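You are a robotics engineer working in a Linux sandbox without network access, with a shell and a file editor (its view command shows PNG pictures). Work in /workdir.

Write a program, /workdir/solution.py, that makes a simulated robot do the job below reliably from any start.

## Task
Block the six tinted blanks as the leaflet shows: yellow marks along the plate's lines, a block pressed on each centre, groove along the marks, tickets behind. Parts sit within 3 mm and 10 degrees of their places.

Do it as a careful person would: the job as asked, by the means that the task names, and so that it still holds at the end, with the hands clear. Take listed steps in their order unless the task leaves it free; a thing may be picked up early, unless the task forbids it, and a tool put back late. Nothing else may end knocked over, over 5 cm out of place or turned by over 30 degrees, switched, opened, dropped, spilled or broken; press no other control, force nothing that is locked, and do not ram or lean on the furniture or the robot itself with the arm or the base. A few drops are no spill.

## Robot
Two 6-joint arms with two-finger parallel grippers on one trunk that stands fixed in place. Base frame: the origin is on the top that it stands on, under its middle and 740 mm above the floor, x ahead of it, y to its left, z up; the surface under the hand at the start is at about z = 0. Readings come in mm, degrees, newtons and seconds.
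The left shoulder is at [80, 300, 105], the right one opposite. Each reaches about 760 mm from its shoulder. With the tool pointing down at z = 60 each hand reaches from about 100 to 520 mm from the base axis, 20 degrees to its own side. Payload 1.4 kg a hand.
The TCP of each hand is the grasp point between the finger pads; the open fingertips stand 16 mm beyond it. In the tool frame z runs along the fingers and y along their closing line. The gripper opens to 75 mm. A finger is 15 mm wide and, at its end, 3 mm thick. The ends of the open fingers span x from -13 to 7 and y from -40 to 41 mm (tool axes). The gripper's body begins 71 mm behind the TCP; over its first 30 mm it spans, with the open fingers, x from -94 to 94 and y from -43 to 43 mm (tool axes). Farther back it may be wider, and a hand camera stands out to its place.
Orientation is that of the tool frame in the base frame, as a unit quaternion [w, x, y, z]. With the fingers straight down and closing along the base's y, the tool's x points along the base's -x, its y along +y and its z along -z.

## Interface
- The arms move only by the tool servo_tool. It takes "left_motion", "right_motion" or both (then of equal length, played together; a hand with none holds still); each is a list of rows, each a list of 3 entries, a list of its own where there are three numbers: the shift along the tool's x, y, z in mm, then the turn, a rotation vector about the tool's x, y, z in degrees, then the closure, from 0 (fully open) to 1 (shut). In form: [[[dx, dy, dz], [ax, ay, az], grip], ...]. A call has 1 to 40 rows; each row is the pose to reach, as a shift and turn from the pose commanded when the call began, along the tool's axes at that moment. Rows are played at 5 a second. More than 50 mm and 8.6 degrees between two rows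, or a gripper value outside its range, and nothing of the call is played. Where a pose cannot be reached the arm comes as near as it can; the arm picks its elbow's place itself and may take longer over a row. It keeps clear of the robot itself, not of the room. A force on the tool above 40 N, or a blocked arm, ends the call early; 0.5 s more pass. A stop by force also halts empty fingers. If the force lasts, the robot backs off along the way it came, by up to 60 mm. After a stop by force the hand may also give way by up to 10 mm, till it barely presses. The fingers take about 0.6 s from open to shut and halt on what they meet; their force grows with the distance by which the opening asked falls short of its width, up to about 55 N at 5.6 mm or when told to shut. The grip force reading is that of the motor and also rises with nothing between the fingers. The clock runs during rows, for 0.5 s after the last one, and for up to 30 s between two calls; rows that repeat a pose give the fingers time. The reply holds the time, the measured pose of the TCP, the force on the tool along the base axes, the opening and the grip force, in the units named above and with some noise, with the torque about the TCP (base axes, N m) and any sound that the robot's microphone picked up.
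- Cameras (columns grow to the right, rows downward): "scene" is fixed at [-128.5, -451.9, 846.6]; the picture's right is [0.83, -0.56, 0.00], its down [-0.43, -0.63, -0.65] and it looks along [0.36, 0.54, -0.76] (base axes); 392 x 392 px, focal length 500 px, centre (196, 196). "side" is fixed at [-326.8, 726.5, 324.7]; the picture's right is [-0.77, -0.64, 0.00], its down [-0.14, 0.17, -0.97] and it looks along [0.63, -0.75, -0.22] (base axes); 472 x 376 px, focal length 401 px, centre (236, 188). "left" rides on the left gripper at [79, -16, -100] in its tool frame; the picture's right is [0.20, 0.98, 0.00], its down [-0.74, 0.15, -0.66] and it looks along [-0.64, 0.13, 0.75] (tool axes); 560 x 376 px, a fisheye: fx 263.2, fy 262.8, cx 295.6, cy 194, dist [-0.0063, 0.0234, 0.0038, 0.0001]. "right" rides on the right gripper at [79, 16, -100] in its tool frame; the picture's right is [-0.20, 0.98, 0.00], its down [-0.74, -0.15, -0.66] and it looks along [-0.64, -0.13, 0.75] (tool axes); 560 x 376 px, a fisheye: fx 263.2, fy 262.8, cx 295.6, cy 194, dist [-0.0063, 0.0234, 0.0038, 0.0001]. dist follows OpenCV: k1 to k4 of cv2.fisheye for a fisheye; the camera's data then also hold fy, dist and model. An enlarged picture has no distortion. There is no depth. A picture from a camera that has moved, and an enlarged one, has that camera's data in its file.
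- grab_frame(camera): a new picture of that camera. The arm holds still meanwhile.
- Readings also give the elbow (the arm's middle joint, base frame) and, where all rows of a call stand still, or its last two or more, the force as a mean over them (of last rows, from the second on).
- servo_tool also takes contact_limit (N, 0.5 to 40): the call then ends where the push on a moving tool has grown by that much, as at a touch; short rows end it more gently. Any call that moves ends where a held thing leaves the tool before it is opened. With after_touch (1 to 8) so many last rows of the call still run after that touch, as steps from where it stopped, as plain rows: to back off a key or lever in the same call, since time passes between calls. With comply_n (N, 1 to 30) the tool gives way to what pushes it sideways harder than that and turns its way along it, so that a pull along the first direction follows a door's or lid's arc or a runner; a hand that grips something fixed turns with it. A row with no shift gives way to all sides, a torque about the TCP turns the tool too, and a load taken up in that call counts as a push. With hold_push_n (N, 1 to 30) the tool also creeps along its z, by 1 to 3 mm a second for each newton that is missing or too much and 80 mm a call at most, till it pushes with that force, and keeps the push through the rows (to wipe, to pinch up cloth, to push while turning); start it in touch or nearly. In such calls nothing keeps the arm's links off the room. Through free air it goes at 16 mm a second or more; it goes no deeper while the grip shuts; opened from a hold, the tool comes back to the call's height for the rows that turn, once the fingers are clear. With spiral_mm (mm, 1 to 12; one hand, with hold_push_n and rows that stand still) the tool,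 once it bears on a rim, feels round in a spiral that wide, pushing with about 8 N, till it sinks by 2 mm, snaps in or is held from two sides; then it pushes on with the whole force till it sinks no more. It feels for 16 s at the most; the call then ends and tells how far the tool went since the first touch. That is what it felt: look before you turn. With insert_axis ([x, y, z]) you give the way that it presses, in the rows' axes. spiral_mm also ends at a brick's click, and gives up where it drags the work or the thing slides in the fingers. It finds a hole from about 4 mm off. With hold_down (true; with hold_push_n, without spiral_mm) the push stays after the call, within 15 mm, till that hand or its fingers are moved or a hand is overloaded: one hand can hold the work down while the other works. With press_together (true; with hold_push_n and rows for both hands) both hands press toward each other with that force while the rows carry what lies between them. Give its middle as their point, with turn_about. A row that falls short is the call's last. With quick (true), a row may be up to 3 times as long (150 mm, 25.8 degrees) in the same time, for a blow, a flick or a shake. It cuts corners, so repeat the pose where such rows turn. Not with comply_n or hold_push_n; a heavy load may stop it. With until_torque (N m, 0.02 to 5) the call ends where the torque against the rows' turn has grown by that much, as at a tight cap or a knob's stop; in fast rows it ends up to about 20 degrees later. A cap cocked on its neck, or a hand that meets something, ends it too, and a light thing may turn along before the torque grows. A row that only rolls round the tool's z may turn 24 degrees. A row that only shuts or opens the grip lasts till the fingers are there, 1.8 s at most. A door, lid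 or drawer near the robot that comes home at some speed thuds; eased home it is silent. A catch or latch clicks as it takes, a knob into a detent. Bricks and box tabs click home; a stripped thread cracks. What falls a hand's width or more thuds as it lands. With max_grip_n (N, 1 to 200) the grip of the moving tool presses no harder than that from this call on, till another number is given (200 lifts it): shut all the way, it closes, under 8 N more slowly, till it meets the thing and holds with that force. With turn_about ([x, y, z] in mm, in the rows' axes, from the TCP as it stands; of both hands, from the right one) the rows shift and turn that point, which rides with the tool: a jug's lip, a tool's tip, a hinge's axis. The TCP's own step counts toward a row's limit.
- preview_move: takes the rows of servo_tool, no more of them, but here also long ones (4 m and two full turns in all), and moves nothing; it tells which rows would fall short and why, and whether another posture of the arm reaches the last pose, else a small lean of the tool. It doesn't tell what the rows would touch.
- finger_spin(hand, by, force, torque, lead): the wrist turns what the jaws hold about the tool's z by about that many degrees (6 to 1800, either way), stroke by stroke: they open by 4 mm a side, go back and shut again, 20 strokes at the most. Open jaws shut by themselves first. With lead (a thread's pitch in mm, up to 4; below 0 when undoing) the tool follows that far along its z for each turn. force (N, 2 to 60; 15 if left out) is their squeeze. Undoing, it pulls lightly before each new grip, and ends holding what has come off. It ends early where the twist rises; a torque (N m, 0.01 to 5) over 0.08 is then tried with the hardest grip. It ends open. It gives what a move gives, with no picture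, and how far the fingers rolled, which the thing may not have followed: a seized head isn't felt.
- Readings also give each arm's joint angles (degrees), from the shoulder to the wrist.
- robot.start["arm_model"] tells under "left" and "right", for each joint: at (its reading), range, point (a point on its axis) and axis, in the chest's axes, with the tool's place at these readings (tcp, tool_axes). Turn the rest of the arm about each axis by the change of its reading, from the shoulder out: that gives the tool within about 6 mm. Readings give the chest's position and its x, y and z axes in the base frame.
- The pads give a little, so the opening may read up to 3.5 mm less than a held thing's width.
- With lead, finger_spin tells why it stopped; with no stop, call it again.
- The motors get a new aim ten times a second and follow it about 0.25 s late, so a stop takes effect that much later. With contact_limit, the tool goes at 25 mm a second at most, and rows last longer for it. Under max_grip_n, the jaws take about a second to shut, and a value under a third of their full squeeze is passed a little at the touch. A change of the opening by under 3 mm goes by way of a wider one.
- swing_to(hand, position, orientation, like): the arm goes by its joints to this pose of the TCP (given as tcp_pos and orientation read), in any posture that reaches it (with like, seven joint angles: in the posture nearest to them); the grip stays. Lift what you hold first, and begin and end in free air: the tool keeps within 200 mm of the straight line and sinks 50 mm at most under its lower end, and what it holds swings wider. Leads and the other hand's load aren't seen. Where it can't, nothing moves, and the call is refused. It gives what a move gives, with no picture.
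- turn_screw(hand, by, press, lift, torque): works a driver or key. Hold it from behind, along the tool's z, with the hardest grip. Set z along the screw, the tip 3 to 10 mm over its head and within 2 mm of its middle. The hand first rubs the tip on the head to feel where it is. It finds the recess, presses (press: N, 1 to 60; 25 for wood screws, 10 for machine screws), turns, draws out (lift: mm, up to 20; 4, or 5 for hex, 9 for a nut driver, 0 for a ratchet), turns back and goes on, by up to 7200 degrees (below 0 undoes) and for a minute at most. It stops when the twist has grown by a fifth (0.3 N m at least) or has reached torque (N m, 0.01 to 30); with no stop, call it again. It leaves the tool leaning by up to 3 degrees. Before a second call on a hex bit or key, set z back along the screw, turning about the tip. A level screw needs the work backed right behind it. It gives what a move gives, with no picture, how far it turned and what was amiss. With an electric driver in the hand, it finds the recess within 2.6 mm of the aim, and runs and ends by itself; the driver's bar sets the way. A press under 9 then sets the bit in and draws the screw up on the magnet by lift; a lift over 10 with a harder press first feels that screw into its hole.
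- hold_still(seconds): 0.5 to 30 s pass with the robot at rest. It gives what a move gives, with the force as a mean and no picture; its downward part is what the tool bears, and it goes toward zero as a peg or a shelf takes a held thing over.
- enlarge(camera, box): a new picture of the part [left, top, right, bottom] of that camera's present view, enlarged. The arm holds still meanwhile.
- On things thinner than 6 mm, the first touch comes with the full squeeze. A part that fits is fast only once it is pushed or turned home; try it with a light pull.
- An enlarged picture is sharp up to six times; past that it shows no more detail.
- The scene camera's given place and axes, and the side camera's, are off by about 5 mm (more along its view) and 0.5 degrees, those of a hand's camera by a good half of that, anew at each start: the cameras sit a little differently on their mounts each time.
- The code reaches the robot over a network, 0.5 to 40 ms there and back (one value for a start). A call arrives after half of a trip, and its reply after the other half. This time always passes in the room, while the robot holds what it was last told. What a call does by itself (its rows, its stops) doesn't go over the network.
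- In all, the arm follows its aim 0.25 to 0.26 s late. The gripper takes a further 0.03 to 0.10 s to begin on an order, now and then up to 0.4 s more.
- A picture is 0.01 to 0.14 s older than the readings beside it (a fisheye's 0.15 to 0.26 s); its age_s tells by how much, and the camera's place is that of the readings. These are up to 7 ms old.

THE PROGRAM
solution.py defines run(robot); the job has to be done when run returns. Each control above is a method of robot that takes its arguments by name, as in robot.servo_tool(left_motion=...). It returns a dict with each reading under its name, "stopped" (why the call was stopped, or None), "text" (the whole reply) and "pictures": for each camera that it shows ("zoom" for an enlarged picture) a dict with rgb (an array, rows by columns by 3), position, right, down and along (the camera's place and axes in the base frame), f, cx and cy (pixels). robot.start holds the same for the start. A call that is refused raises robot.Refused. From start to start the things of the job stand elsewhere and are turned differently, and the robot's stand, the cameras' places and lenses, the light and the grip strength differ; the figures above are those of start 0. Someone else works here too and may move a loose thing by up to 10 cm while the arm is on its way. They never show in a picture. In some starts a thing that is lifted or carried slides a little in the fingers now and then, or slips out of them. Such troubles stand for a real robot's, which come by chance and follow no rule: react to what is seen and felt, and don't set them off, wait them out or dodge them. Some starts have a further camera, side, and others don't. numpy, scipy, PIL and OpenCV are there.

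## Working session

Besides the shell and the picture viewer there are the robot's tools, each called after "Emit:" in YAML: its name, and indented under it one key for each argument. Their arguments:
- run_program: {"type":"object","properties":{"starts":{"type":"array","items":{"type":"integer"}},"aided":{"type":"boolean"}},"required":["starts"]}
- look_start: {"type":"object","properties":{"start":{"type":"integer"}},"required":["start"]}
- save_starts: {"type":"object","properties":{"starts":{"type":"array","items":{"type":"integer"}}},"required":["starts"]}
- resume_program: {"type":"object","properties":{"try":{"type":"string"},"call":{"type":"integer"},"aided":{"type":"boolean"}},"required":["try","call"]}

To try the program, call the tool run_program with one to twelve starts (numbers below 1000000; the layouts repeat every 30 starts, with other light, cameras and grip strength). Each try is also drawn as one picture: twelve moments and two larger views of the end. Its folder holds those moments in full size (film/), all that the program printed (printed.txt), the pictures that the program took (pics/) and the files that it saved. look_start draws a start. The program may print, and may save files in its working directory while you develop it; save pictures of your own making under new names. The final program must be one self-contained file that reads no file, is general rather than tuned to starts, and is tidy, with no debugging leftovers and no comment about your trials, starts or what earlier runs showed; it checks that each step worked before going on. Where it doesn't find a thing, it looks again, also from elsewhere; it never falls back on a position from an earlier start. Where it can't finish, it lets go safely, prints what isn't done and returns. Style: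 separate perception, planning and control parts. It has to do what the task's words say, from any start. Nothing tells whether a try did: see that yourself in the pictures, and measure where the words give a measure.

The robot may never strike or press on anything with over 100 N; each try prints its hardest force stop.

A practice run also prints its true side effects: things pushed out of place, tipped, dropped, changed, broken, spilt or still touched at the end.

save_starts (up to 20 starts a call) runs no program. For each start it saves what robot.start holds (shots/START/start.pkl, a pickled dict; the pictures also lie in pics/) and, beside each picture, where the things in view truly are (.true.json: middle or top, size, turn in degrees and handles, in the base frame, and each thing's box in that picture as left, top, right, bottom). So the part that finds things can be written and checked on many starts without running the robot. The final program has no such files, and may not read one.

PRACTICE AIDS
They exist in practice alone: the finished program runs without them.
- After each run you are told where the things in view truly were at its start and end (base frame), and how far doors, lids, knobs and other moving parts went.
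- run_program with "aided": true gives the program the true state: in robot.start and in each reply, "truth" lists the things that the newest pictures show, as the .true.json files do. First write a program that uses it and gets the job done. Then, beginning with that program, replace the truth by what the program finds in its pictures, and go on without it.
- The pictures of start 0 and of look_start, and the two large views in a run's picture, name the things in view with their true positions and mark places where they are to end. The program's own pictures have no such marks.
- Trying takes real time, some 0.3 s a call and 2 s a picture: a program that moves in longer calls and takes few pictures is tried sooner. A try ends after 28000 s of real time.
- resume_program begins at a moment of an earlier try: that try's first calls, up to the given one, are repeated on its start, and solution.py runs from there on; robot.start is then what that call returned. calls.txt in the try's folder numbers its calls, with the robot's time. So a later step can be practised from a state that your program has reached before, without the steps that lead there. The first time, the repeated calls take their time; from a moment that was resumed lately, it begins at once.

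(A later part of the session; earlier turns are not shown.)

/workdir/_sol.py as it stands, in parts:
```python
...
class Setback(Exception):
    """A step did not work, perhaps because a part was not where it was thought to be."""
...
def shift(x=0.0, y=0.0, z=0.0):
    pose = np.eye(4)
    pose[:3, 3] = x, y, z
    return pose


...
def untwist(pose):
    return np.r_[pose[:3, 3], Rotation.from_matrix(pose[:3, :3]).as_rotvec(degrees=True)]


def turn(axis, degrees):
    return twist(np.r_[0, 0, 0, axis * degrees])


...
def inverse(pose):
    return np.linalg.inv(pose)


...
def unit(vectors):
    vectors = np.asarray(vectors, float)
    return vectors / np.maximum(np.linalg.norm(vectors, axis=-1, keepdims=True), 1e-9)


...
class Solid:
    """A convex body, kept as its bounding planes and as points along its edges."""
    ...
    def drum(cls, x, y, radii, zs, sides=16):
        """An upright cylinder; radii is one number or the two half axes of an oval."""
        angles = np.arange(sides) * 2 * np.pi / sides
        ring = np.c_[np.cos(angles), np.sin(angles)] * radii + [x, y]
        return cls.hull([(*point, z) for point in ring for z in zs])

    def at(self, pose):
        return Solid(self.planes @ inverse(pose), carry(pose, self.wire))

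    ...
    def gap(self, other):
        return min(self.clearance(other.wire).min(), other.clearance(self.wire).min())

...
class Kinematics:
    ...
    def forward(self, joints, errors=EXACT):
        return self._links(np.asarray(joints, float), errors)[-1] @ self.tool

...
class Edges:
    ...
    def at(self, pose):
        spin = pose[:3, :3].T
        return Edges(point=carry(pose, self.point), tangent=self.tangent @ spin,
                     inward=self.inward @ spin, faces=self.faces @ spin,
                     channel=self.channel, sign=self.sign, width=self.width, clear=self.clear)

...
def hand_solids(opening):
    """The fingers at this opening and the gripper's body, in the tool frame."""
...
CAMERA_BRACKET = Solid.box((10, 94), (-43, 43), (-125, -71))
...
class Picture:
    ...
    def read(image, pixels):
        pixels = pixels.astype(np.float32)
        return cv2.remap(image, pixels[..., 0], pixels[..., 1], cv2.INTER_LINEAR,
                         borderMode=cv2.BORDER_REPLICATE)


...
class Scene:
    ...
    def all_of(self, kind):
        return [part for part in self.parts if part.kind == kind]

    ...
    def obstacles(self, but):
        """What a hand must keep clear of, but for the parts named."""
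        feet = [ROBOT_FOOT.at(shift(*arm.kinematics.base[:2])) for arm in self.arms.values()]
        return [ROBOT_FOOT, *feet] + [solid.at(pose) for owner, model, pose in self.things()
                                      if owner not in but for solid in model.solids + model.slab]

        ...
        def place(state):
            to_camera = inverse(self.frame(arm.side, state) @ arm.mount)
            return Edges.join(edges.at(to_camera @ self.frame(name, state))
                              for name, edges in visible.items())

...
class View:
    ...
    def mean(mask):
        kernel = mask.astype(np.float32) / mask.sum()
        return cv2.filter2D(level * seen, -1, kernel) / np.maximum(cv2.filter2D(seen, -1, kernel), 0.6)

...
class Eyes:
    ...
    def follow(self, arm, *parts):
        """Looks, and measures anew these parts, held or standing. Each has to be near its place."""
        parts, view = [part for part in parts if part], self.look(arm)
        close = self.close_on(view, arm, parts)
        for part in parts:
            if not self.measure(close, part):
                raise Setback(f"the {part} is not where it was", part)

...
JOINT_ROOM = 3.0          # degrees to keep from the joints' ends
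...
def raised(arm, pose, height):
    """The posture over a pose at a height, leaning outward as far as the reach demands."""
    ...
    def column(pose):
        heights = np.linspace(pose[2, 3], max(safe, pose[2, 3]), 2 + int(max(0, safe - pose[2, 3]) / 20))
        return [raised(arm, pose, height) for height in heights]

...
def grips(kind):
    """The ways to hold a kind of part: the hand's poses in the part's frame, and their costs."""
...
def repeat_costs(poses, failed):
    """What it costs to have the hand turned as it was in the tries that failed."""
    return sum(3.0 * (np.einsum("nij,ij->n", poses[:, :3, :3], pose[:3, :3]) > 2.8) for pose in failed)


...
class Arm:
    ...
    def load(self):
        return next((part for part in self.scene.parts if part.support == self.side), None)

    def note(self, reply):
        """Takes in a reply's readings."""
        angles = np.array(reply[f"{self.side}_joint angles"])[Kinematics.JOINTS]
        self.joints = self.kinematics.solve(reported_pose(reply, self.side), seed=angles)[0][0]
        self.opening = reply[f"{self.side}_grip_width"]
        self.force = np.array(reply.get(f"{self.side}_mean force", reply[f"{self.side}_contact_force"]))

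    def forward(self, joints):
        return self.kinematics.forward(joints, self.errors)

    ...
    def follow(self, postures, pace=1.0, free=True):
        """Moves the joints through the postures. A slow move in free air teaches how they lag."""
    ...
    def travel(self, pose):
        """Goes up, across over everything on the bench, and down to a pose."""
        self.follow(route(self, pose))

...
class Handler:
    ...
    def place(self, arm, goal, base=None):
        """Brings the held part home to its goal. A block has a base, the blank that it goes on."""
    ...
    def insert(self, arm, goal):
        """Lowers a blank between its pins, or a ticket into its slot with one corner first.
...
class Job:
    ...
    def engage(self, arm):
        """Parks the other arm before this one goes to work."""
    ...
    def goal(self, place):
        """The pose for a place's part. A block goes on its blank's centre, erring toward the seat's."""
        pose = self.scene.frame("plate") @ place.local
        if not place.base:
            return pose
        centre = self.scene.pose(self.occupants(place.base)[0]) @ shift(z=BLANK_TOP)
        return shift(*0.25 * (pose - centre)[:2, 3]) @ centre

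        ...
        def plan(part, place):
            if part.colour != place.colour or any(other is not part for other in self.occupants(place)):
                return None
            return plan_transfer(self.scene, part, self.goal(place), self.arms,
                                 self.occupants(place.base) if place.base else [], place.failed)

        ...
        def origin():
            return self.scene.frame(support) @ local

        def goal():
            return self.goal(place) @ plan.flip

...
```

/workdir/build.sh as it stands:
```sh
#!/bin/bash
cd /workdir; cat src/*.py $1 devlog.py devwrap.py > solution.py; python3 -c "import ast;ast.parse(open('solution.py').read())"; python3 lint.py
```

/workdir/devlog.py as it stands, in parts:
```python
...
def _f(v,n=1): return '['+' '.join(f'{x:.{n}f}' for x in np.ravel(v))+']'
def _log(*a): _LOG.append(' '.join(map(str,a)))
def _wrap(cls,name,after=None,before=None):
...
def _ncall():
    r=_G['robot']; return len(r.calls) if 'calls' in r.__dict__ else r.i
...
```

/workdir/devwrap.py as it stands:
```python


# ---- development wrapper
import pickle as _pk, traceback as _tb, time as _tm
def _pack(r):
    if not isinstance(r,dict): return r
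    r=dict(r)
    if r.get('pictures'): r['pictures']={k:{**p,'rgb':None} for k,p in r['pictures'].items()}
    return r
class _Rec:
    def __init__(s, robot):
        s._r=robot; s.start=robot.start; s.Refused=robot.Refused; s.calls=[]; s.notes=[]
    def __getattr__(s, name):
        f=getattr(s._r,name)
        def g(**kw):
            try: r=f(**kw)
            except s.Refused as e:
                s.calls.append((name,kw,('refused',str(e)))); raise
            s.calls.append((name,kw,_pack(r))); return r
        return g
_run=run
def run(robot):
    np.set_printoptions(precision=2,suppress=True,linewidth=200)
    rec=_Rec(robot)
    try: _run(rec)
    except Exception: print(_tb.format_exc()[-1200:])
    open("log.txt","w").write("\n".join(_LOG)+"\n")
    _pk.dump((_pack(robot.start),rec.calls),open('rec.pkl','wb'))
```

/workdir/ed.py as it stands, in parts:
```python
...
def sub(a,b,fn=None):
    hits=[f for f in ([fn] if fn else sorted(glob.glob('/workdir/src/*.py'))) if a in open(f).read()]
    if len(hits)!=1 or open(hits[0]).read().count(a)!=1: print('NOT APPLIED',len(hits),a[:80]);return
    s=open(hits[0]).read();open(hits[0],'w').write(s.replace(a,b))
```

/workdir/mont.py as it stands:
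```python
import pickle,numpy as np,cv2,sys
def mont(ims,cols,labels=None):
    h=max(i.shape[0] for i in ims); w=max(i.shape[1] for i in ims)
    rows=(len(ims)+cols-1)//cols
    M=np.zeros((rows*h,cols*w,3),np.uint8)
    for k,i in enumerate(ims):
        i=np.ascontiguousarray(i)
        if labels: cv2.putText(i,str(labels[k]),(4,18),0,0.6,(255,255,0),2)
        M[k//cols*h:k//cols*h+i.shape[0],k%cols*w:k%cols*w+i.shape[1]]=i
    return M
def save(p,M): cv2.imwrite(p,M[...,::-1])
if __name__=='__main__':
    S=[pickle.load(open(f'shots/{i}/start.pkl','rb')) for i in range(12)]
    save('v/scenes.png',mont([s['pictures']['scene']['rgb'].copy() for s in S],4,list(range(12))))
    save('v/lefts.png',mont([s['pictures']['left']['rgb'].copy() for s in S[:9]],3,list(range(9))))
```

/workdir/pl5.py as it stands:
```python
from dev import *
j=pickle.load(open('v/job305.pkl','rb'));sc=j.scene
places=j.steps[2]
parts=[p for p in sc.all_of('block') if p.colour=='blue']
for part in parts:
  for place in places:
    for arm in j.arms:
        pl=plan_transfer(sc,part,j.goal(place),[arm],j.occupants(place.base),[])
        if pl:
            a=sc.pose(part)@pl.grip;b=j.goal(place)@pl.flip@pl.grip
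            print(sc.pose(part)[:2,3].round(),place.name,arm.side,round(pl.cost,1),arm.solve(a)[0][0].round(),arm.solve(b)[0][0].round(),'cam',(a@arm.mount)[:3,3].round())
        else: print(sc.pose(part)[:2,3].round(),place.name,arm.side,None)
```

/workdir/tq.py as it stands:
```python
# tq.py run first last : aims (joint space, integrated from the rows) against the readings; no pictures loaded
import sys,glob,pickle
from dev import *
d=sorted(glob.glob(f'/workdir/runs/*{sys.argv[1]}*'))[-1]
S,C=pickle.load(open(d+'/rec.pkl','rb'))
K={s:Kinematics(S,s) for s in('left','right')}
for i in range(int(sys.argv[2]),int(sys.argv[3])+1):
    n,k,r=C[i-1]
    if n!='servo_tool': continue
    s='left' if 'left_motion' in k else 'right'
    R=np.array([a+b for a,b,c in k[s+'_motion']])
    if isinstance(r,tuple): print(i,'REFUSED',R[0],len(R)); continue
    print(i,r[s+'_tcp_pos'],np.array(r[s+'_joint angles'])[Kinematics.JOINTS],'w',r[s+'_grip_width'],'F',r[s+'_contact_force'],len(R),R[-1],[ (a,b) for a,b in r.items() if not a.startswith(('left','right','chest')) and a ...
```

```bash
cd /workdir; cat ed.py; cat > e1.py <<'E'
from ed import sub
sub('''ROBOT_FOOT = Solid.drum(0, 0, 50, (0, 150))''','''ROBOT_FOOT = Solid.drum(0, 0, 42, (0, 150))''')
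sub('''def route(arm, goal):
    """Postures from where the arm is to a pose, by way of a height that clears the bench."""''',
'''def route(arm, goal, detour=0.0):
    """Postures from where the arm is to a pose, by way of a height that clears the bench.

    With a detour the hand draws in by so much before it goes across.
    """''')
sub('''    up, down = column(start)[1:], column(goal)[::-1]
    across = np.linspace(up[-1], down[0], 2 + int(np.abs(down[0] - up[-1]).max() / 12))[1:-1]
''','''    def drawn_in(pose):
        outward = pose[:2, 3] - arm.kinematics.base[:2]
        pull = np.clip(np.linalg.norm(outward) - 250, 0, detour)
        return raised(arm, shift(*-pull * unit(outward)) @ pose, max(safe, pose[2, 3]))

    up, down = column(start)[1:], column(goal)[::-1]
    stops = [up[-1], *map(drawn_in, (start, goal) if detour else ()), down[0]]
    across = np.concatenate([np.linspace(a, b, 2 + int(np.abs(b - a).max() / 12))[1:]
                             for a, b in zip(stops, stops[1:])])[:-1]
''')
sub('''    It is dear to stretch the arm, and to bring its camera near its own foot.
    """''','''    It is dear to stretch the arm, and to bring the hand near the robot's own body.
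    """''')
sub('''    return np.where(room > JOINT_ROOM, np.maximum(0, 10 - room) / 4 + stretch ** 2 + cramp ** 2, np.inf)
''','''    costs = np.maximum(0, 10 - room) / 4 + stretch ** 2 + cramp ** 2 + 20 * is_tight(arm, poses)
    return np.where(room > JOINT_ROOM, costs, np.inf)
''')
sub('''def reach_costs(''','''def turned_alike(poses, pose, degrees):
    return np.einsum("nij,ij->n", poses[:, :3, :3], pose[:3, :3]) > 1 + 2 * np.cos(np.radians(degrees))


def is_tight(arm, poses):
    """Which poses are like one at which the hand is known to come too near the robot's body."""
    tight = np.zeros(len(poses), bool)
    for pose in arm.tight:
        tight |= turned_alike(poses, pose, 12) & (np.linalg.norm((poses - pose)[:, :3, 3], axis=1) < 20)
    return tight


def reach_costs(''')
sub('''def repeat_costs(poses, failed):
    """What it costs to have the hand turned as it was in the tries that failed."""
    return sum(3.0 * (np.einsum("nij,ij->n", poses[:, :3, :3], pose[:3, :3]) > 2.8) for pose in failed)


''','')
sub('''    """The cheapest way to take a part from where it is to a goal, or None."""''',
'''    """The cheapest way to take a part to a goal, or None. It shuns the grasps that failed."""''')
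sub('''    costs = costs + repeat_costs(source @ poses, failed)''','''    costs = costs + sum(3.0 * turned_alike(source @ poses, pose, 25) for pose in failed)''')
# control
sub('''        self.calibrated, self.closure, self.slipped = False, 0.0, False
''','''        self.calibrated, self.closure, self.slipped = False, 0.0, False
        self.adrift = False      # whether the pose that the robot was last told is in doubt
        self.tight = []          # poses that leave the hand too little room by the robot's body
''')
sub('''    def aim(self, aims, **options):''','''    def rows(self, aims):
        """The hand's motion through these aims of the joints, as the robot takes it."""
        to_tool = inverse(self.kinematics.forward(self.aimed))
        steps = [untwist(to_tool @ pose) for pose in self.kinematics.forward(aims)]
        return {f"{self.side}_motion": [[step[:3].tolist(), step[3:].tolist(), self.closure] for step in steps]}

    def meets_robot(self, postures):
        """The robot's own word on whether the arm would meet it: on the way, and at the end."""
        postures = postures[::-(1 + len(postures) // 40)][::-1]
        try:
            word = self.robot.preview_move(**self.rows(postures))["text"]
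        except self.robot.Refused:
            return False, False
        return "would meet" in word, "would meet" in word and f" {len(postures)} (" in word

    def has_room(self, pose):
        """Whether the robot's body leaves room to work at a pose. It notes a pose with too little."""
        if is_tight(self, pose[None])[0] or not self.meets_robot(route(self, shift(z=-12) @ pose))[1]:
            return True
        self.tight.append(pose)
        return False

    def aim(self, aims, **options):''')
sub('''            to_tool = inverse(self.kinematics.forward(self.aimed))
            steps = [untwist(to_tool @ pose) for pose in self.kinematics.forward(batch)]
            rows = [[step[:3].tolist(), step[3:].tolist(), self.closure] for step in steps]
            try:
                reply = self.robot.servo_tool(**{f"{self.side}_motion": rows}, **options)
''','''            try:
                reply = self.robot.servo_tool(**self.rows(batch), **options)
''')
sub('''                self.slipped |= "left the tool" in trouble
                raise Setback(f"the {self.side} arm stopped: {trouble}")
''','''                self.slipped |= "left the tool" in trouble
                self.adrift = "now the measured one" not in trouble
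                raise Setback(f"the {self.side} arm stopped: {trouble}")

    def moor(self):
        """After a move that fell short, tells the robot to be at the pose that it reads."""
        if self.adrift:
            joints, pose = self.joints, self.kinematics.forward(self.joints)
            orientation = np.roll(Rotation.from_matrix(pose[:3, :3]).as_quat(), 1)
            with suppress(self.robot.Refused):
                self.note(self.robot.swing_to(hand=self.side, position=pose[:3, 3].tolist(),
                                              orientation=orientation.tolist(),
                                              like=np.insert(joints, 2, 0).tolist()))
                self.aimed, self.adrift = joints, False
''')
sub('''        self.follow(route(self, pose))
''','''        self.moor()
        for detour in (0, 100, 250):
            postures = route(self, pose, detour)
            if not self.meets_robot(postures)[0]:
                self.follow(postures)
                return self.moor()
        raise Setback(f"the robot itself is in the way of its {self.side} arm")
''')
sub('''                self.engage(arm)
                arm.travel(pose)
                return arm
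        return None
''','''                self.engage(arm)
                if not arm.meets_robot(route(arm, pose))[1]:
                    arm.travel(pose)
                    return arm
        return None
''')
sub('''        place.tries, place.pressed = place.tries + 1, False
        self.engage(arm)
        try:''','''        self.engage(arm)
        if not (arm.has_room(origin() @ plan.grip) and arm.has_room(goal() @ plan.grip)):
            return
        place.tries, place.pressed = place.tries + 1, False
        try:''')
E
python3 e1.py; grep -rh "stopped" runs/*/printed.txt | grep -o "stopped in row.*" | sed 's/[0-9.]\+/N/g' | sort | uniq -c | sort -rn | head; cat > pl5b.py <<'E'
exec(open('pl5.py').read().replace("places=j.steps[2]","places=j.steps[2]\nfor a in j.arms: a.tight=[]"))
E
python3 pl5b.py | tail -6
```

```text
import glob
def sub(a,b,fn=None):
    hits=[f for f in ([fn] if fn else sorted(glob.glob('/workdir/src/*.py'))) if a in open(f).read()]
    if len(hits)!=1 or open(hits[0]).read().count(a)!=1: print('NOT APPLIED',len(hits),a[:80]);return
    s=open(hits[0]).read();open(hits[0],'w').write(s.replace(a,b))
      3 stopped in row N (left hand): the held thing left the tool; the commanded pose is now the measured one
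[ 127. -224.] the block on the back grey blank left 5.0 [ 80.  53.  48.  62.  73. -44.] [ 37.   6. 115.  39. 106.  35.] cam [ 187. -118.   89.]
[ 127. -224.] the block on the back grey blank right None
[ 127. -224.] the block on the back brown blank left 5.0 [ 80.  53.  48.  62.  73. -44.] [ 47.  17. 101.  45. 109.  45.] cam [ 187. -118.   89.]
[ 127. -224.] the block on the back brown blank right None
[ 127. -224.] the block on the back green blank left 5.0 [ 80.  53.  48.  62.  73. -44.] [ 55.  31.  80.  53. 111.  52.] cam [ 187. -118.   89.]
[ 127. -224.] the block on the back green blank right 11.4 [ 16. -20. 146.  64.  81.  39.] [ 30.  17. 105.  52.  76. 107.] cam [  89. -189.  154.]
```

```bash
cd /workdir; cat > pl8.py <<'E'
from dev import *
j=pickle.load(open('v/job305.pkl','rb'));sc=j.scene
for a in j.arms: a.tight=[]
part=[p for p in sc.all_of('block') if p.colour=='blue' and sc.pose(p)[0,3]<140][0]
poses,costs=grips('block');src=sc.pose(part);ob=sc.obstacles(but=(part,));arm=j.right
for h,l in ((210,0),(210,-5),(210,-10),(195,-10),(225,5),(225,0),(225,-5),(210,-15),(195,-15)):
    k=h//15*11+(l+15)//5;pose=src@poses[k]
    g=[(i,n,round(float(s.at(pose).gap(o)),1)) for i,s in enumerate(hand_solids(28)+[CAMERA_BRACKET]) for n,o in enumerate(ob) if s.at(pose).gap(o)<5]
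    print(h,l,round(costs[k]+reach_costs(arm,pose[None])[0],1),g,[[round(float(reach_costs(arm,(j.goal(pl)@turn(Z,f)@poses[k])[None],80)[0]),1) for f in (0,180)] for pl in j.steps[2]])
print([ (n,o.wire.min(0).round(),o.wire.max(0).round()) for n,o in enumerate(ob) if np.linalg.norm(o.wire.mean(0)[:2]-src[:2,3])<110])
E
python3 pl8.py
```

```text
210 0 0.8 [(4, 2, 4.6), (5, 2, 0.3)] [[7.0, inf], [1.5, 0.1], [0.0, 0.0]]
210 -5 1.2 [(5, 2, 0.3)] [[4.4, inf], [2.7, 0.0], [0.0, 0.0]]
210 -10 2.7 [(5, 2, 0.3)] [[2.8, inf], [4.7, 0.0], [0.0, 0.0]]
195 -10 2.8 [(4, 2, -5.3)] [[inf, inf], [inf, inf], [0.2, 0.1]]
225 5 3.3 [(5, 2, -17.2)] [[inf, inf], [0.7, 0.5], [0.0, 0.0]]
225 0 4.0 [(5, 2, -17.2)] [[inf, inf], [0.8, 0.4], [0.0, 0.0]]
225 -5 4.7 [(5, 2, -16.8)] [[inf, inf], [0.9, 0.4], [0.0, 0.0]]
210 -15 5.1 [(5, 2, 0.3)] [[1.6, inf], [inf, 0.0], [0.0, 0.0]]
195 -15 5.3 [(4, 2, 1.6)] [[inf, inf], [inf, inf], [0.0, 0.7]]
[(2, array([  18., -342.,    0.]), array([ 102., -258.,  150.])), (46, array([ 151., -149.,    8.]), array([ 188., -113.,   20.])), (50, array([ 123., -240.,    0.]), array([ 257., -183.,    9.])), (78, array([ 162., -235.,   10.]), array([ 187., -215.,   12.])), (79, array([ 167., -232.,   12.]), array([ 182., -218.,   21.])), (80, array([ 168., -225.,   19.]), array([ 182., -218.,   23.])), (81, array([ 167., -232.,   19.]), array([ 181., -225.,   23.])), (82, array([ 225., -228.,   10.]), array([ 245., -204.,   12.])), (83, array([ 228., -224.,   12.]), array([ 242., -209.,   21.])), (84, array([ 228., -223.,   19.]), array([ 235., -209.,   23.]))]
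```

```bash
cd /workdir; python3 - <<'E'
from ed import sub
sub('Solid.drum(0, 0, 42, (0, 150))','Solid.drum(0, 0, 38, (0, 150))')
E
python3 pl5b.py | tail -18 | cut -c1-170; cat >> devlog.py <<'E'
_wrap(Arm,'has_room',lambda s,r,p:r or _log(f'!! TIGHT #{_ncall()}',s.side,_f(p[:3,3],0)))
_wrap(Arm,'meets_robot',lambda s,r,p:r[0] and _log(f'!! MEETS #{_ncall()}',s.side,r,_f(s.forward(p[-1])[:3,3],0)))
_wrap(Arm,'moor',None,lambda s:s.adrift and _log(f'!! MOOR #{_ncall()}',s.side))
E
./build.sh; cat sm.py
```

```text
[ 175. -225.] the block on the back grey blank left 4.1 [ 76.  51.  51.  55.  80. -24.] [ 37.   6. 115.  39. 106.  35.] cam [ 186. -104.   89.]
[ 175. -225.] the block on the back grey blank right 6.2 [  20.  -28.  145.   66.   66. -102.] [57. 38. 70. 45. 95. 12.] cam [ 223. -338.   94.]
[ 175. -225.] the block on the back brown blank left 4.1 [ 76.  51.  51.  55.  80. -24.] [ 47.  17. 101.  45. 109.  45.] cam [ 186. -104.   89.]
[ 175. -225.] the block on the back brown blank right 3.7 [ 40. -31. 146.  62.  80. -80.] [50. 38. 69. 62. 91.  6.] cam [ 211. -319.  122.]
[ 175. -225.] the block on the back green blank left 4.1 [ 76.  51.  51.  55.  80. -24.] [ 55.  31.  80.  53. 111.  52.] cam [ 186. -104.   89.]
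[ 175. -225.] the block on the back green blank right 2.4 [ 23. -21. 142.  57.  90.  37.] [ 47.  31.  80.  66.  90. -41.] cam [ 100. -189.  136.]
[ 235. -216.] the block on the back grey blank left 4.1 [72. 52. 51. 53. 90. -0.] [ 31.   5. 116.  37.  79. -26.] cam [ 183. -106.   89.]
[ 235. -216.] the block on the back grey blank right 6.3 [ 19. -29. 146.  42.  73. -39.] [ 55.  39.  69.  47.  82. -17.] cam [ 162. -316.   94.]
[ 235. -216.] the block on the back brown blank left 4.1 [72. 52. 51. 53. 90. -0.] [ 42.  14. 105.  37.  84. -15.] cam [ 183. -106.   89.]
[ 235. -216.] the block on the back brown blank right 2.1 [ 17.  -8. 133.  53.  90.  46.] [  56.   34.   76.   68.   90. -108.] cam [ 172. -163.  136.]
[ 235. -216.] the block on the back green blank left 4.1 [72. 52. 51. 53. 90. -0.] [50. 26. 89. 41. 87. -9.] cam [ 183. -106.   89.]
[ 235. -216.] the block on the back green blank right 1.9 [ 35.  -8. 133.  53.  90. -41.] [ 47.  31.  80.  66.  90. -41.] cam [ 200. -291.  136.]
[ 127. -224.] the block on the back grey blank left 4.7 [ 81.  49.  55.  54.  78. -28.] [ 38.   8. 112.  45. 111.  51.] cam [ 157. -106.   89.]
[ 127. -224.] the block on the back grey blank right 8.2 [ 26. -21. 145.  63.  84.  34.] [ 48.  47.  56.  71.  80. 109.] cam [  70. -199.  149.]
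[ 127. -224.] the block on the back brown blank left 4.7 [ 81.  49.  55.  54.  78. -28.] [ 48.  20.  96.  52. 113.  62.] cam [ 157. -106.   89.]
[ 127. -224.] the block on the back brown blank right 3.7 [ 34. -32. 148.  62.  90.  42.] [ 45.  35.  75.  68.  90. 106.] cam [  49. -196.  136.]
[ 127. -224.] the block on the back green blank left 4.8 [ 81.  49.  55.  54.  78. -28.] [ 55.  35.  74.  62. 114.  68.] cam [ 157. -106.   89.]
[ 127. -224.] the block on the back green blank right 3.5 [ 34. -32. 148.  62.  90.  42.] [36. 23. 93. 62. 90. 98.] cam [  49. -196.  136.]
unused globals [] unused methods []
# sm.py prefix : one summary per run
import glob,re,sys,numpy as np
for d in sorted(glob.glob(f'/workdir/runs/{sys.argv[1]}*')):
    try: L=open(d+'/log.txt').read().split('\n')
    except OSError: continue
    at={'blank':[],'block':[]};sh={}
    for l in L:
        m=re.search(r'al ([\d.]+) (blank|block|ticket) ([\d.]+)',l)
        if m:
            sh.setdefault('al',[]).append(float(m[1]));sh.setdefault(m[2],[]).append(float(m[3]))
            a=re.search(r'AT\[(.*?)\]',l)
            if a and m[2] in at: v=list(map(float,a[1].split()));at[m[2]].append(f'{np.hypot(*v[:2]):.1f}')
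    taps=sum(int(m[1]) for l in L if (m:=re.search(r'nudge (\d+)x',l)))
    print(d.split('/')[-1],'taps',taps,'min',*[f'{k} {min(v):.2f}' for k,v in sh.items()],'| blank',*at['blank'],'| block',*at['block'])
    for l in L:
        if l.startswith(('!!','STOCK','PUT')) or 'failed' in l or ' False' in l: print('    ',l[:150])
```

```bash
cd /workdir; python3 - <<'E'
from ed import sub
sub('turned_alike(poses, pose, 12)','turned_alike(poses, pose, 7)')
E
./build.sh; grep -n "AT\[" runs/038_start303/log.txt | head -20; tail -17 runs/038_start303/log.txt; grep -n -B12 -A28 "setback" runs/038_start341/log.txt | cut -c1-150
```

```text
unused globals [] unused methods []
36:   #64 al 0.94 blank 0.91 AT[0.2 -1.3 0.3]
52:   #113 al 0.90 blank 0.94 AT[0.7 0.7 0.2]
64:   #143 al 0.94 blank 0.95 AT[1.0 -0.0 -0.2]
74:   #167 al 0.90 blank 0.95 AT[1.0 0.9 -0.3]
86:   #198 al 0.81 blank 0.96 AT[0.5 -0.2 -0.2]
96:   #224 al 0.77 blank 0.98 AT[0.3 -0.5 -0.1]
116:   #281 al 0.81 block 0.94 AT[-1.3 -0.1 4.2]
129:   #316 al 0.95 block 0.94 AT[0.6 -0.2 -0.9]
142:   #347 al 0.90 block 0.85 AT[-0.9 0.1 0.3]
153:   #374 al 0.72 block 0.86 AT[-0.3 -1.2 0.3]
166:   #404 al 0.77 block 0.93 AT[0.4 -0.3 -0.8]
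181:   #445 al 0.87 block 0.97 AT[-0.1 -0.0 0.6]
204:   #510 al 0.85 ticket 0.80 AT[0.0 -0.0 0.0]
217:   #545 al 0.94 ticket 0.93 AT[0.0 0.0 0.0]
230:   #583 al 0.73 ticket 0.97 AT[0.0 0.0 0.0]
   #604 al 0.86 block 0.98
END #605 [] 
  grey blank plate [40.4 81.3 22.0 89.9] 
  brown blank plate [-40.8 0.8 22.0 89.8] 
  green blank plate [-40.3 -80.8 22.0 94.7] 
  red block plate [-40.0 -80.9 30.0 94.7] 
  red block plate [-40.7 -0.1 30.0 90.3] 
  red block plate [-40.3 80.9 30.0 90.2] 
  green ticket plate [100.0 -80.0 10.0 -90.0] 
  grey ticket plate [100.0 80.0 10.0 -90.0] 
  brown ticket plate [100.0 0.0 10.0 -90.0] 
  brown blank plate [40.8 -0.1 22.0 90.3] 
  green blank plate [39.3 -80.3 22.0 -89.6] 
  grey blank plate [-40.6 81.0 22.0 90.0] 
  blue block plate [41.3 -0.4 30.0 90.3] 
  blue block plate [39.9 81.4 30.0 89.7] 
  blue block plate [39.3 -80.1 30.0 -89.4]
136-    on 7.6 -> 2.7
137-  #330 push 24 [0.9 -0.5 20.8]
138-   #336 al 0.83 block 0.73 AT[0.6 0.8 2.0]
139-PICK #336 blue block left lean 0 cost 0.9 [193 -66 9] sag [0.0 -0.0 -0.2 0.1 0.0 0.0] fr [0.2 0.3 0.6 0.7 0.5 0.4]
140-   #339 al 0.86 block 0.81 d[-1.7 0.6 0.3 0.1 0.4 1.8] hand[-1.5 -2.7 23.3 -0.1 -0.5 2.2]
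141-   #343 al 0.88 block 0.82 hand[-1.8 -1.4 -2.6 0.1 0.3 0.1]
142-    nudge 1x [1.2 2.1 0.0] -> [-0.6 0.1 0.1]
143-   #347 al 0.87 block 0.82 hand[-0.1 1.1 -0.8 -0.4 0.9 0.0]
144-   #351 al 0.86 block 0.77 w13.7 held[-1.4 -0.1 11.1]
145-   #354 al 0.90 block 0.77 miss[1.2 1.9 28.1 0.0 -0.5 0.0] F[-0 -1 1]
146-    poise [13 8 111 56 90 -108]
147-   #357 al 0.91 block 0.75 miss[0.0 -3.4 12.3 -2.6 -0.0 0.1] F[2 -1 0]
148:!! setback #359 the left arm stopped: stopped in row 3 (left hand): the held thing left the tool; the commanded pose is now the measured one
149-STOCK #361 ['block'] [397 273]
150-  id #365 blank [572 96 0] NO 0.00
151-  id #366 blank [576 133 0] NO 0.00
152-  id #367 block [573 131 0] NO 0.00
153-  id #368 block [387 279 30] blue 0.00 1.00
154-  id #369 ticket [455 114 10] NO 0.35
155-PICK #369 blue block left lean 0 cost 0.0 [389 279 30] sag [0.0 -0.0 -0.1 0.1 0.0 0.0] fr [0.2 0.3 0.6 0.6 0.5 0.4]
156-   #373 al 0.90 block 0.89 hand[-2.0 1.2 25.2 -0.6 0.3 2.7]
157-   #376 al 0.89 block 0.93 hand[-1.0 -0.2 -0.7 -0.3 0.0 -0.5]
158-   #380 al 0.92 block 1.00 w13.7 held[-0.6 -0.2 10.7]
159-   #382 al 0.92 blank 0.97
160-   #385 al 0.92 block 1.00 miss[1.3 0.7 30.5 0.1 0.5 0.2] F[-4 0 -1]
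161-    poise [-1 8 109 58 89 105]
162-   #388 al 0.92 block 1.00 miss[-1.2 -2.4 13.7 -2.6 0.5 0.1] F[4 -0 0]
163-    nudge 1x [-0.7 1.2 -0.0] -> [-0.2 -0.3 -0.2]
164-   #391 al 0.92 block 1.00 miss[-0.2 -2.9 13.4 -2.7 0.4 -0.0] F[2 0 1]
165-   #394 al 0.92 block 1.00 miss[0.4 -1.0 4.2 -1.3 0.6 -0.1] F[-0 0 -0]
166-    on 7.2 -> 2.4
167-  #396 push 24 [-0.2 0.1 21.0]
168-   #402 al 0.94 block 0.96 AT[-0.5 0.2 3.2]
169-PICK #402 blue block left lean 0 cost 0.9 [249 -62 9] sag [0.0 -0.0 -0.1 0.1 0.0 0.0] fr [0.2 0.3 0.6 0.6 0.5 0.4]
170-   #407 al 0.84 block 0.80 hand[-4.6 -0.2 23.0 0.1 0.2 5.8]
171-   #411 al 0.82 block 0.82 hand[-0.8 -1.1 -1.0 0.1 0.4 0.8]
172-   #415 al 0.80 block 0.77 w13.3 held[0.9 0.2 10.2]
173-   #418 al 0.98 block 0.79 miss[0.8 -2.8 35.2 -0.3 -0.2 0.4] F[-0 -1 1]
174-    poise [26 14 102 59 89 -96]
175-   #421 al 0.95 block 0.79 miss[0.6 -3.5 14.1 -2.0 0.4 0.2] F[2 -0 0]
176-    nudge 2x [0.2 -2.0 -0.1] -> [-0.0 0.3 -0.2]
```

```bash
cd /workdir; sed -n 96,117p runs/038_start303/log.txt | cut -c1-170; sed -n 75,86p runs/038_start303/log.txt | cut -c1-170; python3 tq.py 038_start303 262 281
```

```text
   #224 al 0.77 blank 0.98 AT[0.3 -0.5 -0.1]
PICK #224 red block left lean 0 cost 0.9 [237 365 9] sag [0.0 0.1 -0.1 0.0 0.0 0.0] fr [0.2 0.3 0.6 0.6 0.5 0.4]
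   #227 al 0.79 block 0.97 hand[-0.8 4.1 24.5 -0.2 -0.4 -2.3]
   #231 al 0.80 block 0.90 hand[0.1 -0.3 -0.6 -0.0 0.0 -0.9]
   #235 al 0.79 block 0.87 w13.7 held[-1.4 -0.0 9.6]
   #238 al 0.82 block 0.85 miss[-2.7 3.2 27.1 0.8 0.2 0.4] F[1 0 2]
    poise [43 29 83 68 91 74]
   #241 al 0.80 block 0.87 miss[-2.9 0.7 12.4 -1.0 1.5 0.0] F[3 -4 2]
    nudge 6x [-0.9 2.4 -0.0] -> [0.1 0.3 -0.0]
   #249 al 0.80 block 0.89 miss[-1.1 -2.1 11.3 -1.8 1.0 0.1] F[0 0 0]
   #252 al 0.81 block 0.90 miss[-1.0 -1.2 4.7 -1.2 0.3 0.2] F[-4 4 -2]
    poise [43 29 84 68 91 77]
   #255 al 0.82 block 0.89 miss[1.7 0.6 8.0 -0.7 0.5 0.1] F[1 -2 1]
    nudge 10x [-4.5 -1.9 -1.8] -> [0.4 -0.4 -0.3]
   #267 al 0.82 block 0.89 miss[-0.7 -3.0 10.4 -2.0 1.8 0.7] F[2 -1 1]
    nudge 1x [-0.1 -1.8 -0.5] -> [-0.0 -0.2 -0.2]
   #270 al 0.82 block 0.89 miss[-1.5 -1.7 11.2 -1.5 2.2 0.3] F[-1 -0 1]
   #273 al 0.80 block 0.90 miss[-0.8 -0.8 4.6 -0.8 1.6 0.4] F[-2 1 0]
    on 7.6 -> 3.1
  #275 push 24 [0.8 -0.4 22.7]
   #281 al 0.81 block 0.94 AT[-1.3 -0.1 4.2]
PICK #281 red block left lean 0 cost 0.9 [333 349 9] sag [0.0 0.1 -0.1 0.1 0.0 -0.0] fr [0.2 0.3 0.6 0.7 0.5 0.4]
PICK #167 green blank left lean 0 cost 0.8 [423 284 20] sag [0.0 0.1 -0.2 0.1 0.0 0.0] fr [0.2 0.3 0.5 0.6 0.5 0.4]
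   #171 al 0.75 blank 0.90 hand[1.6 1.2 24.4 0.2 0.1 0.8]
   #174 al 0.75 blank 0.85 hand[0.4 1.2 -1.1 -0.2 0.1 -0.1]
   #178 al 0.74 blank 0.95 w53.8 held[-0.1 -0.1 5.2]
   #181 al 0.81 blank 0.95 miss[-2.1 3.0 29.2 0.2 -0.5 0.2] F[-0 1 0]
    poise [44 34 79 67 89 44]
   #184 al 0.80 blank 0.97 miss[-5.7 -0.3 15.4 -1.1 2.2 -1.4] F[2 -2 1]
    nudge 4x [2.7 4.5 0.8] -> [0.3 0.3 0.2]
   #190 al 0.83 blank 0.93 miss[-1.8 -1.8 14.4 -1.7 0.6 -0.2] F[-1 1 -1]
    on 5.3 -> 2.0
   #194 al 0.80 blank 0.92 miss[0.4 -0.3 0.7 -1.6 -0.7 -0.2] F[-2 3 0]
   #198 al 0.81 blank 0.96 AT[0.5 -0.2 -0.2]
262 [316.2, 8.5, 60.0] [42.7 27.9 84.4 66.6 90.6 74.1] w 13.4 F [-0.6, 0.9, 0.1] 3 [-0.49  0.06  0.13 -0.03 -0.17 -0.02] []
263 [316.5, 9.2, 60.1] [42.6 27.9 84.3 66.7 90.6 74. ] w 13.4 F [-1.3, 0.4, 0.0] 3 [-0.06  0.75  0.03 -0.19 -0.04 -0.04] []
264 [315.4, 8.7, 60.2] [42.8 27.9 84.3 66.8 90.6 74.1] w 13.4 F [-1.6, 2.8, -1.6] 3 [ 0.81  0.15 -0.21  0.01  0.27  0.12] []
265 [316.3, 8.9, 60.2] [42.7 27.9 84.4 66.6 90.7 74. ] w 13.4 F [1.9, -1.2, 1.3] 3 [-1.02  0.16  0.27 -0.08 -0.35 -0.05] []
268 [315.1, 8.2, 60.3] [42.6 27.9 84.3 66.7 90.1 73.5] w 13.4 F [-0.6, -0.1, 0.6] 3 [ 2.27 -0.1   0.27  0.21  0.51  0.6 ] []
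271 [314.2, 8.5, 53.8] [42.7 29.  84.3 66.7 90.1 73.5] w 13.4 F [-1.7, 1.2, 0.2] 3 [ 0.43  1.84 12.15 -1.76  0.65  0.03] []
274 [313.8, 8.9, 49.4] [42.7 29.7 84.2 66.7 90.2 73.5] w 13.4 F [1.7, -1.5, 3.4] 3 [ 0.33  1.08  7.4  -1.12  0.33  0.  ] []
275 [313.0, 10.6, 46.1] [42.9 30.  84.5 66.7 90.7 73.6] w 13.4 F [1.1, -0.9, 22.5] 14 [-7.12 29.28 50.04 -9.83 -2.73  0.56] []
276 [313.0, 8.7, 49.6] [42.8 29.7 84.2 66.8 90.3 73.6] w 13.4 F [-1.4, -0.2, 2.5] 6 [  3.95 -18.93 -59.46  10.24   1.88  -0.55] []
277 [313.7, 7.6, 49.7] [42.8 29.7 84.2 66.5 90.1 73.7] w 17.4 F [0.3, 1.0, 0.7] 3 [ 0.95 -1.54 -3.55  0.74  0.32 -0.11] []
278 [313.6, 7.6, 49.8] [42.8 29.7 84.2 66.6 90.1 73.6] w 27.5 F [-0.6, -0.5, 0.0] 3 [-0.04 -1.3  -0.12  0.33  0.09  0.  ] []
279 [314.1, 7.5, 72.4] [42.8 29.1 79.8 71.5 90.1 73.6] w 27.5 F [-0.2, 0.6, -1.2] 3 [ -0.02   0.11 -33.66   0.74  -0.28  -0.  ] []
```

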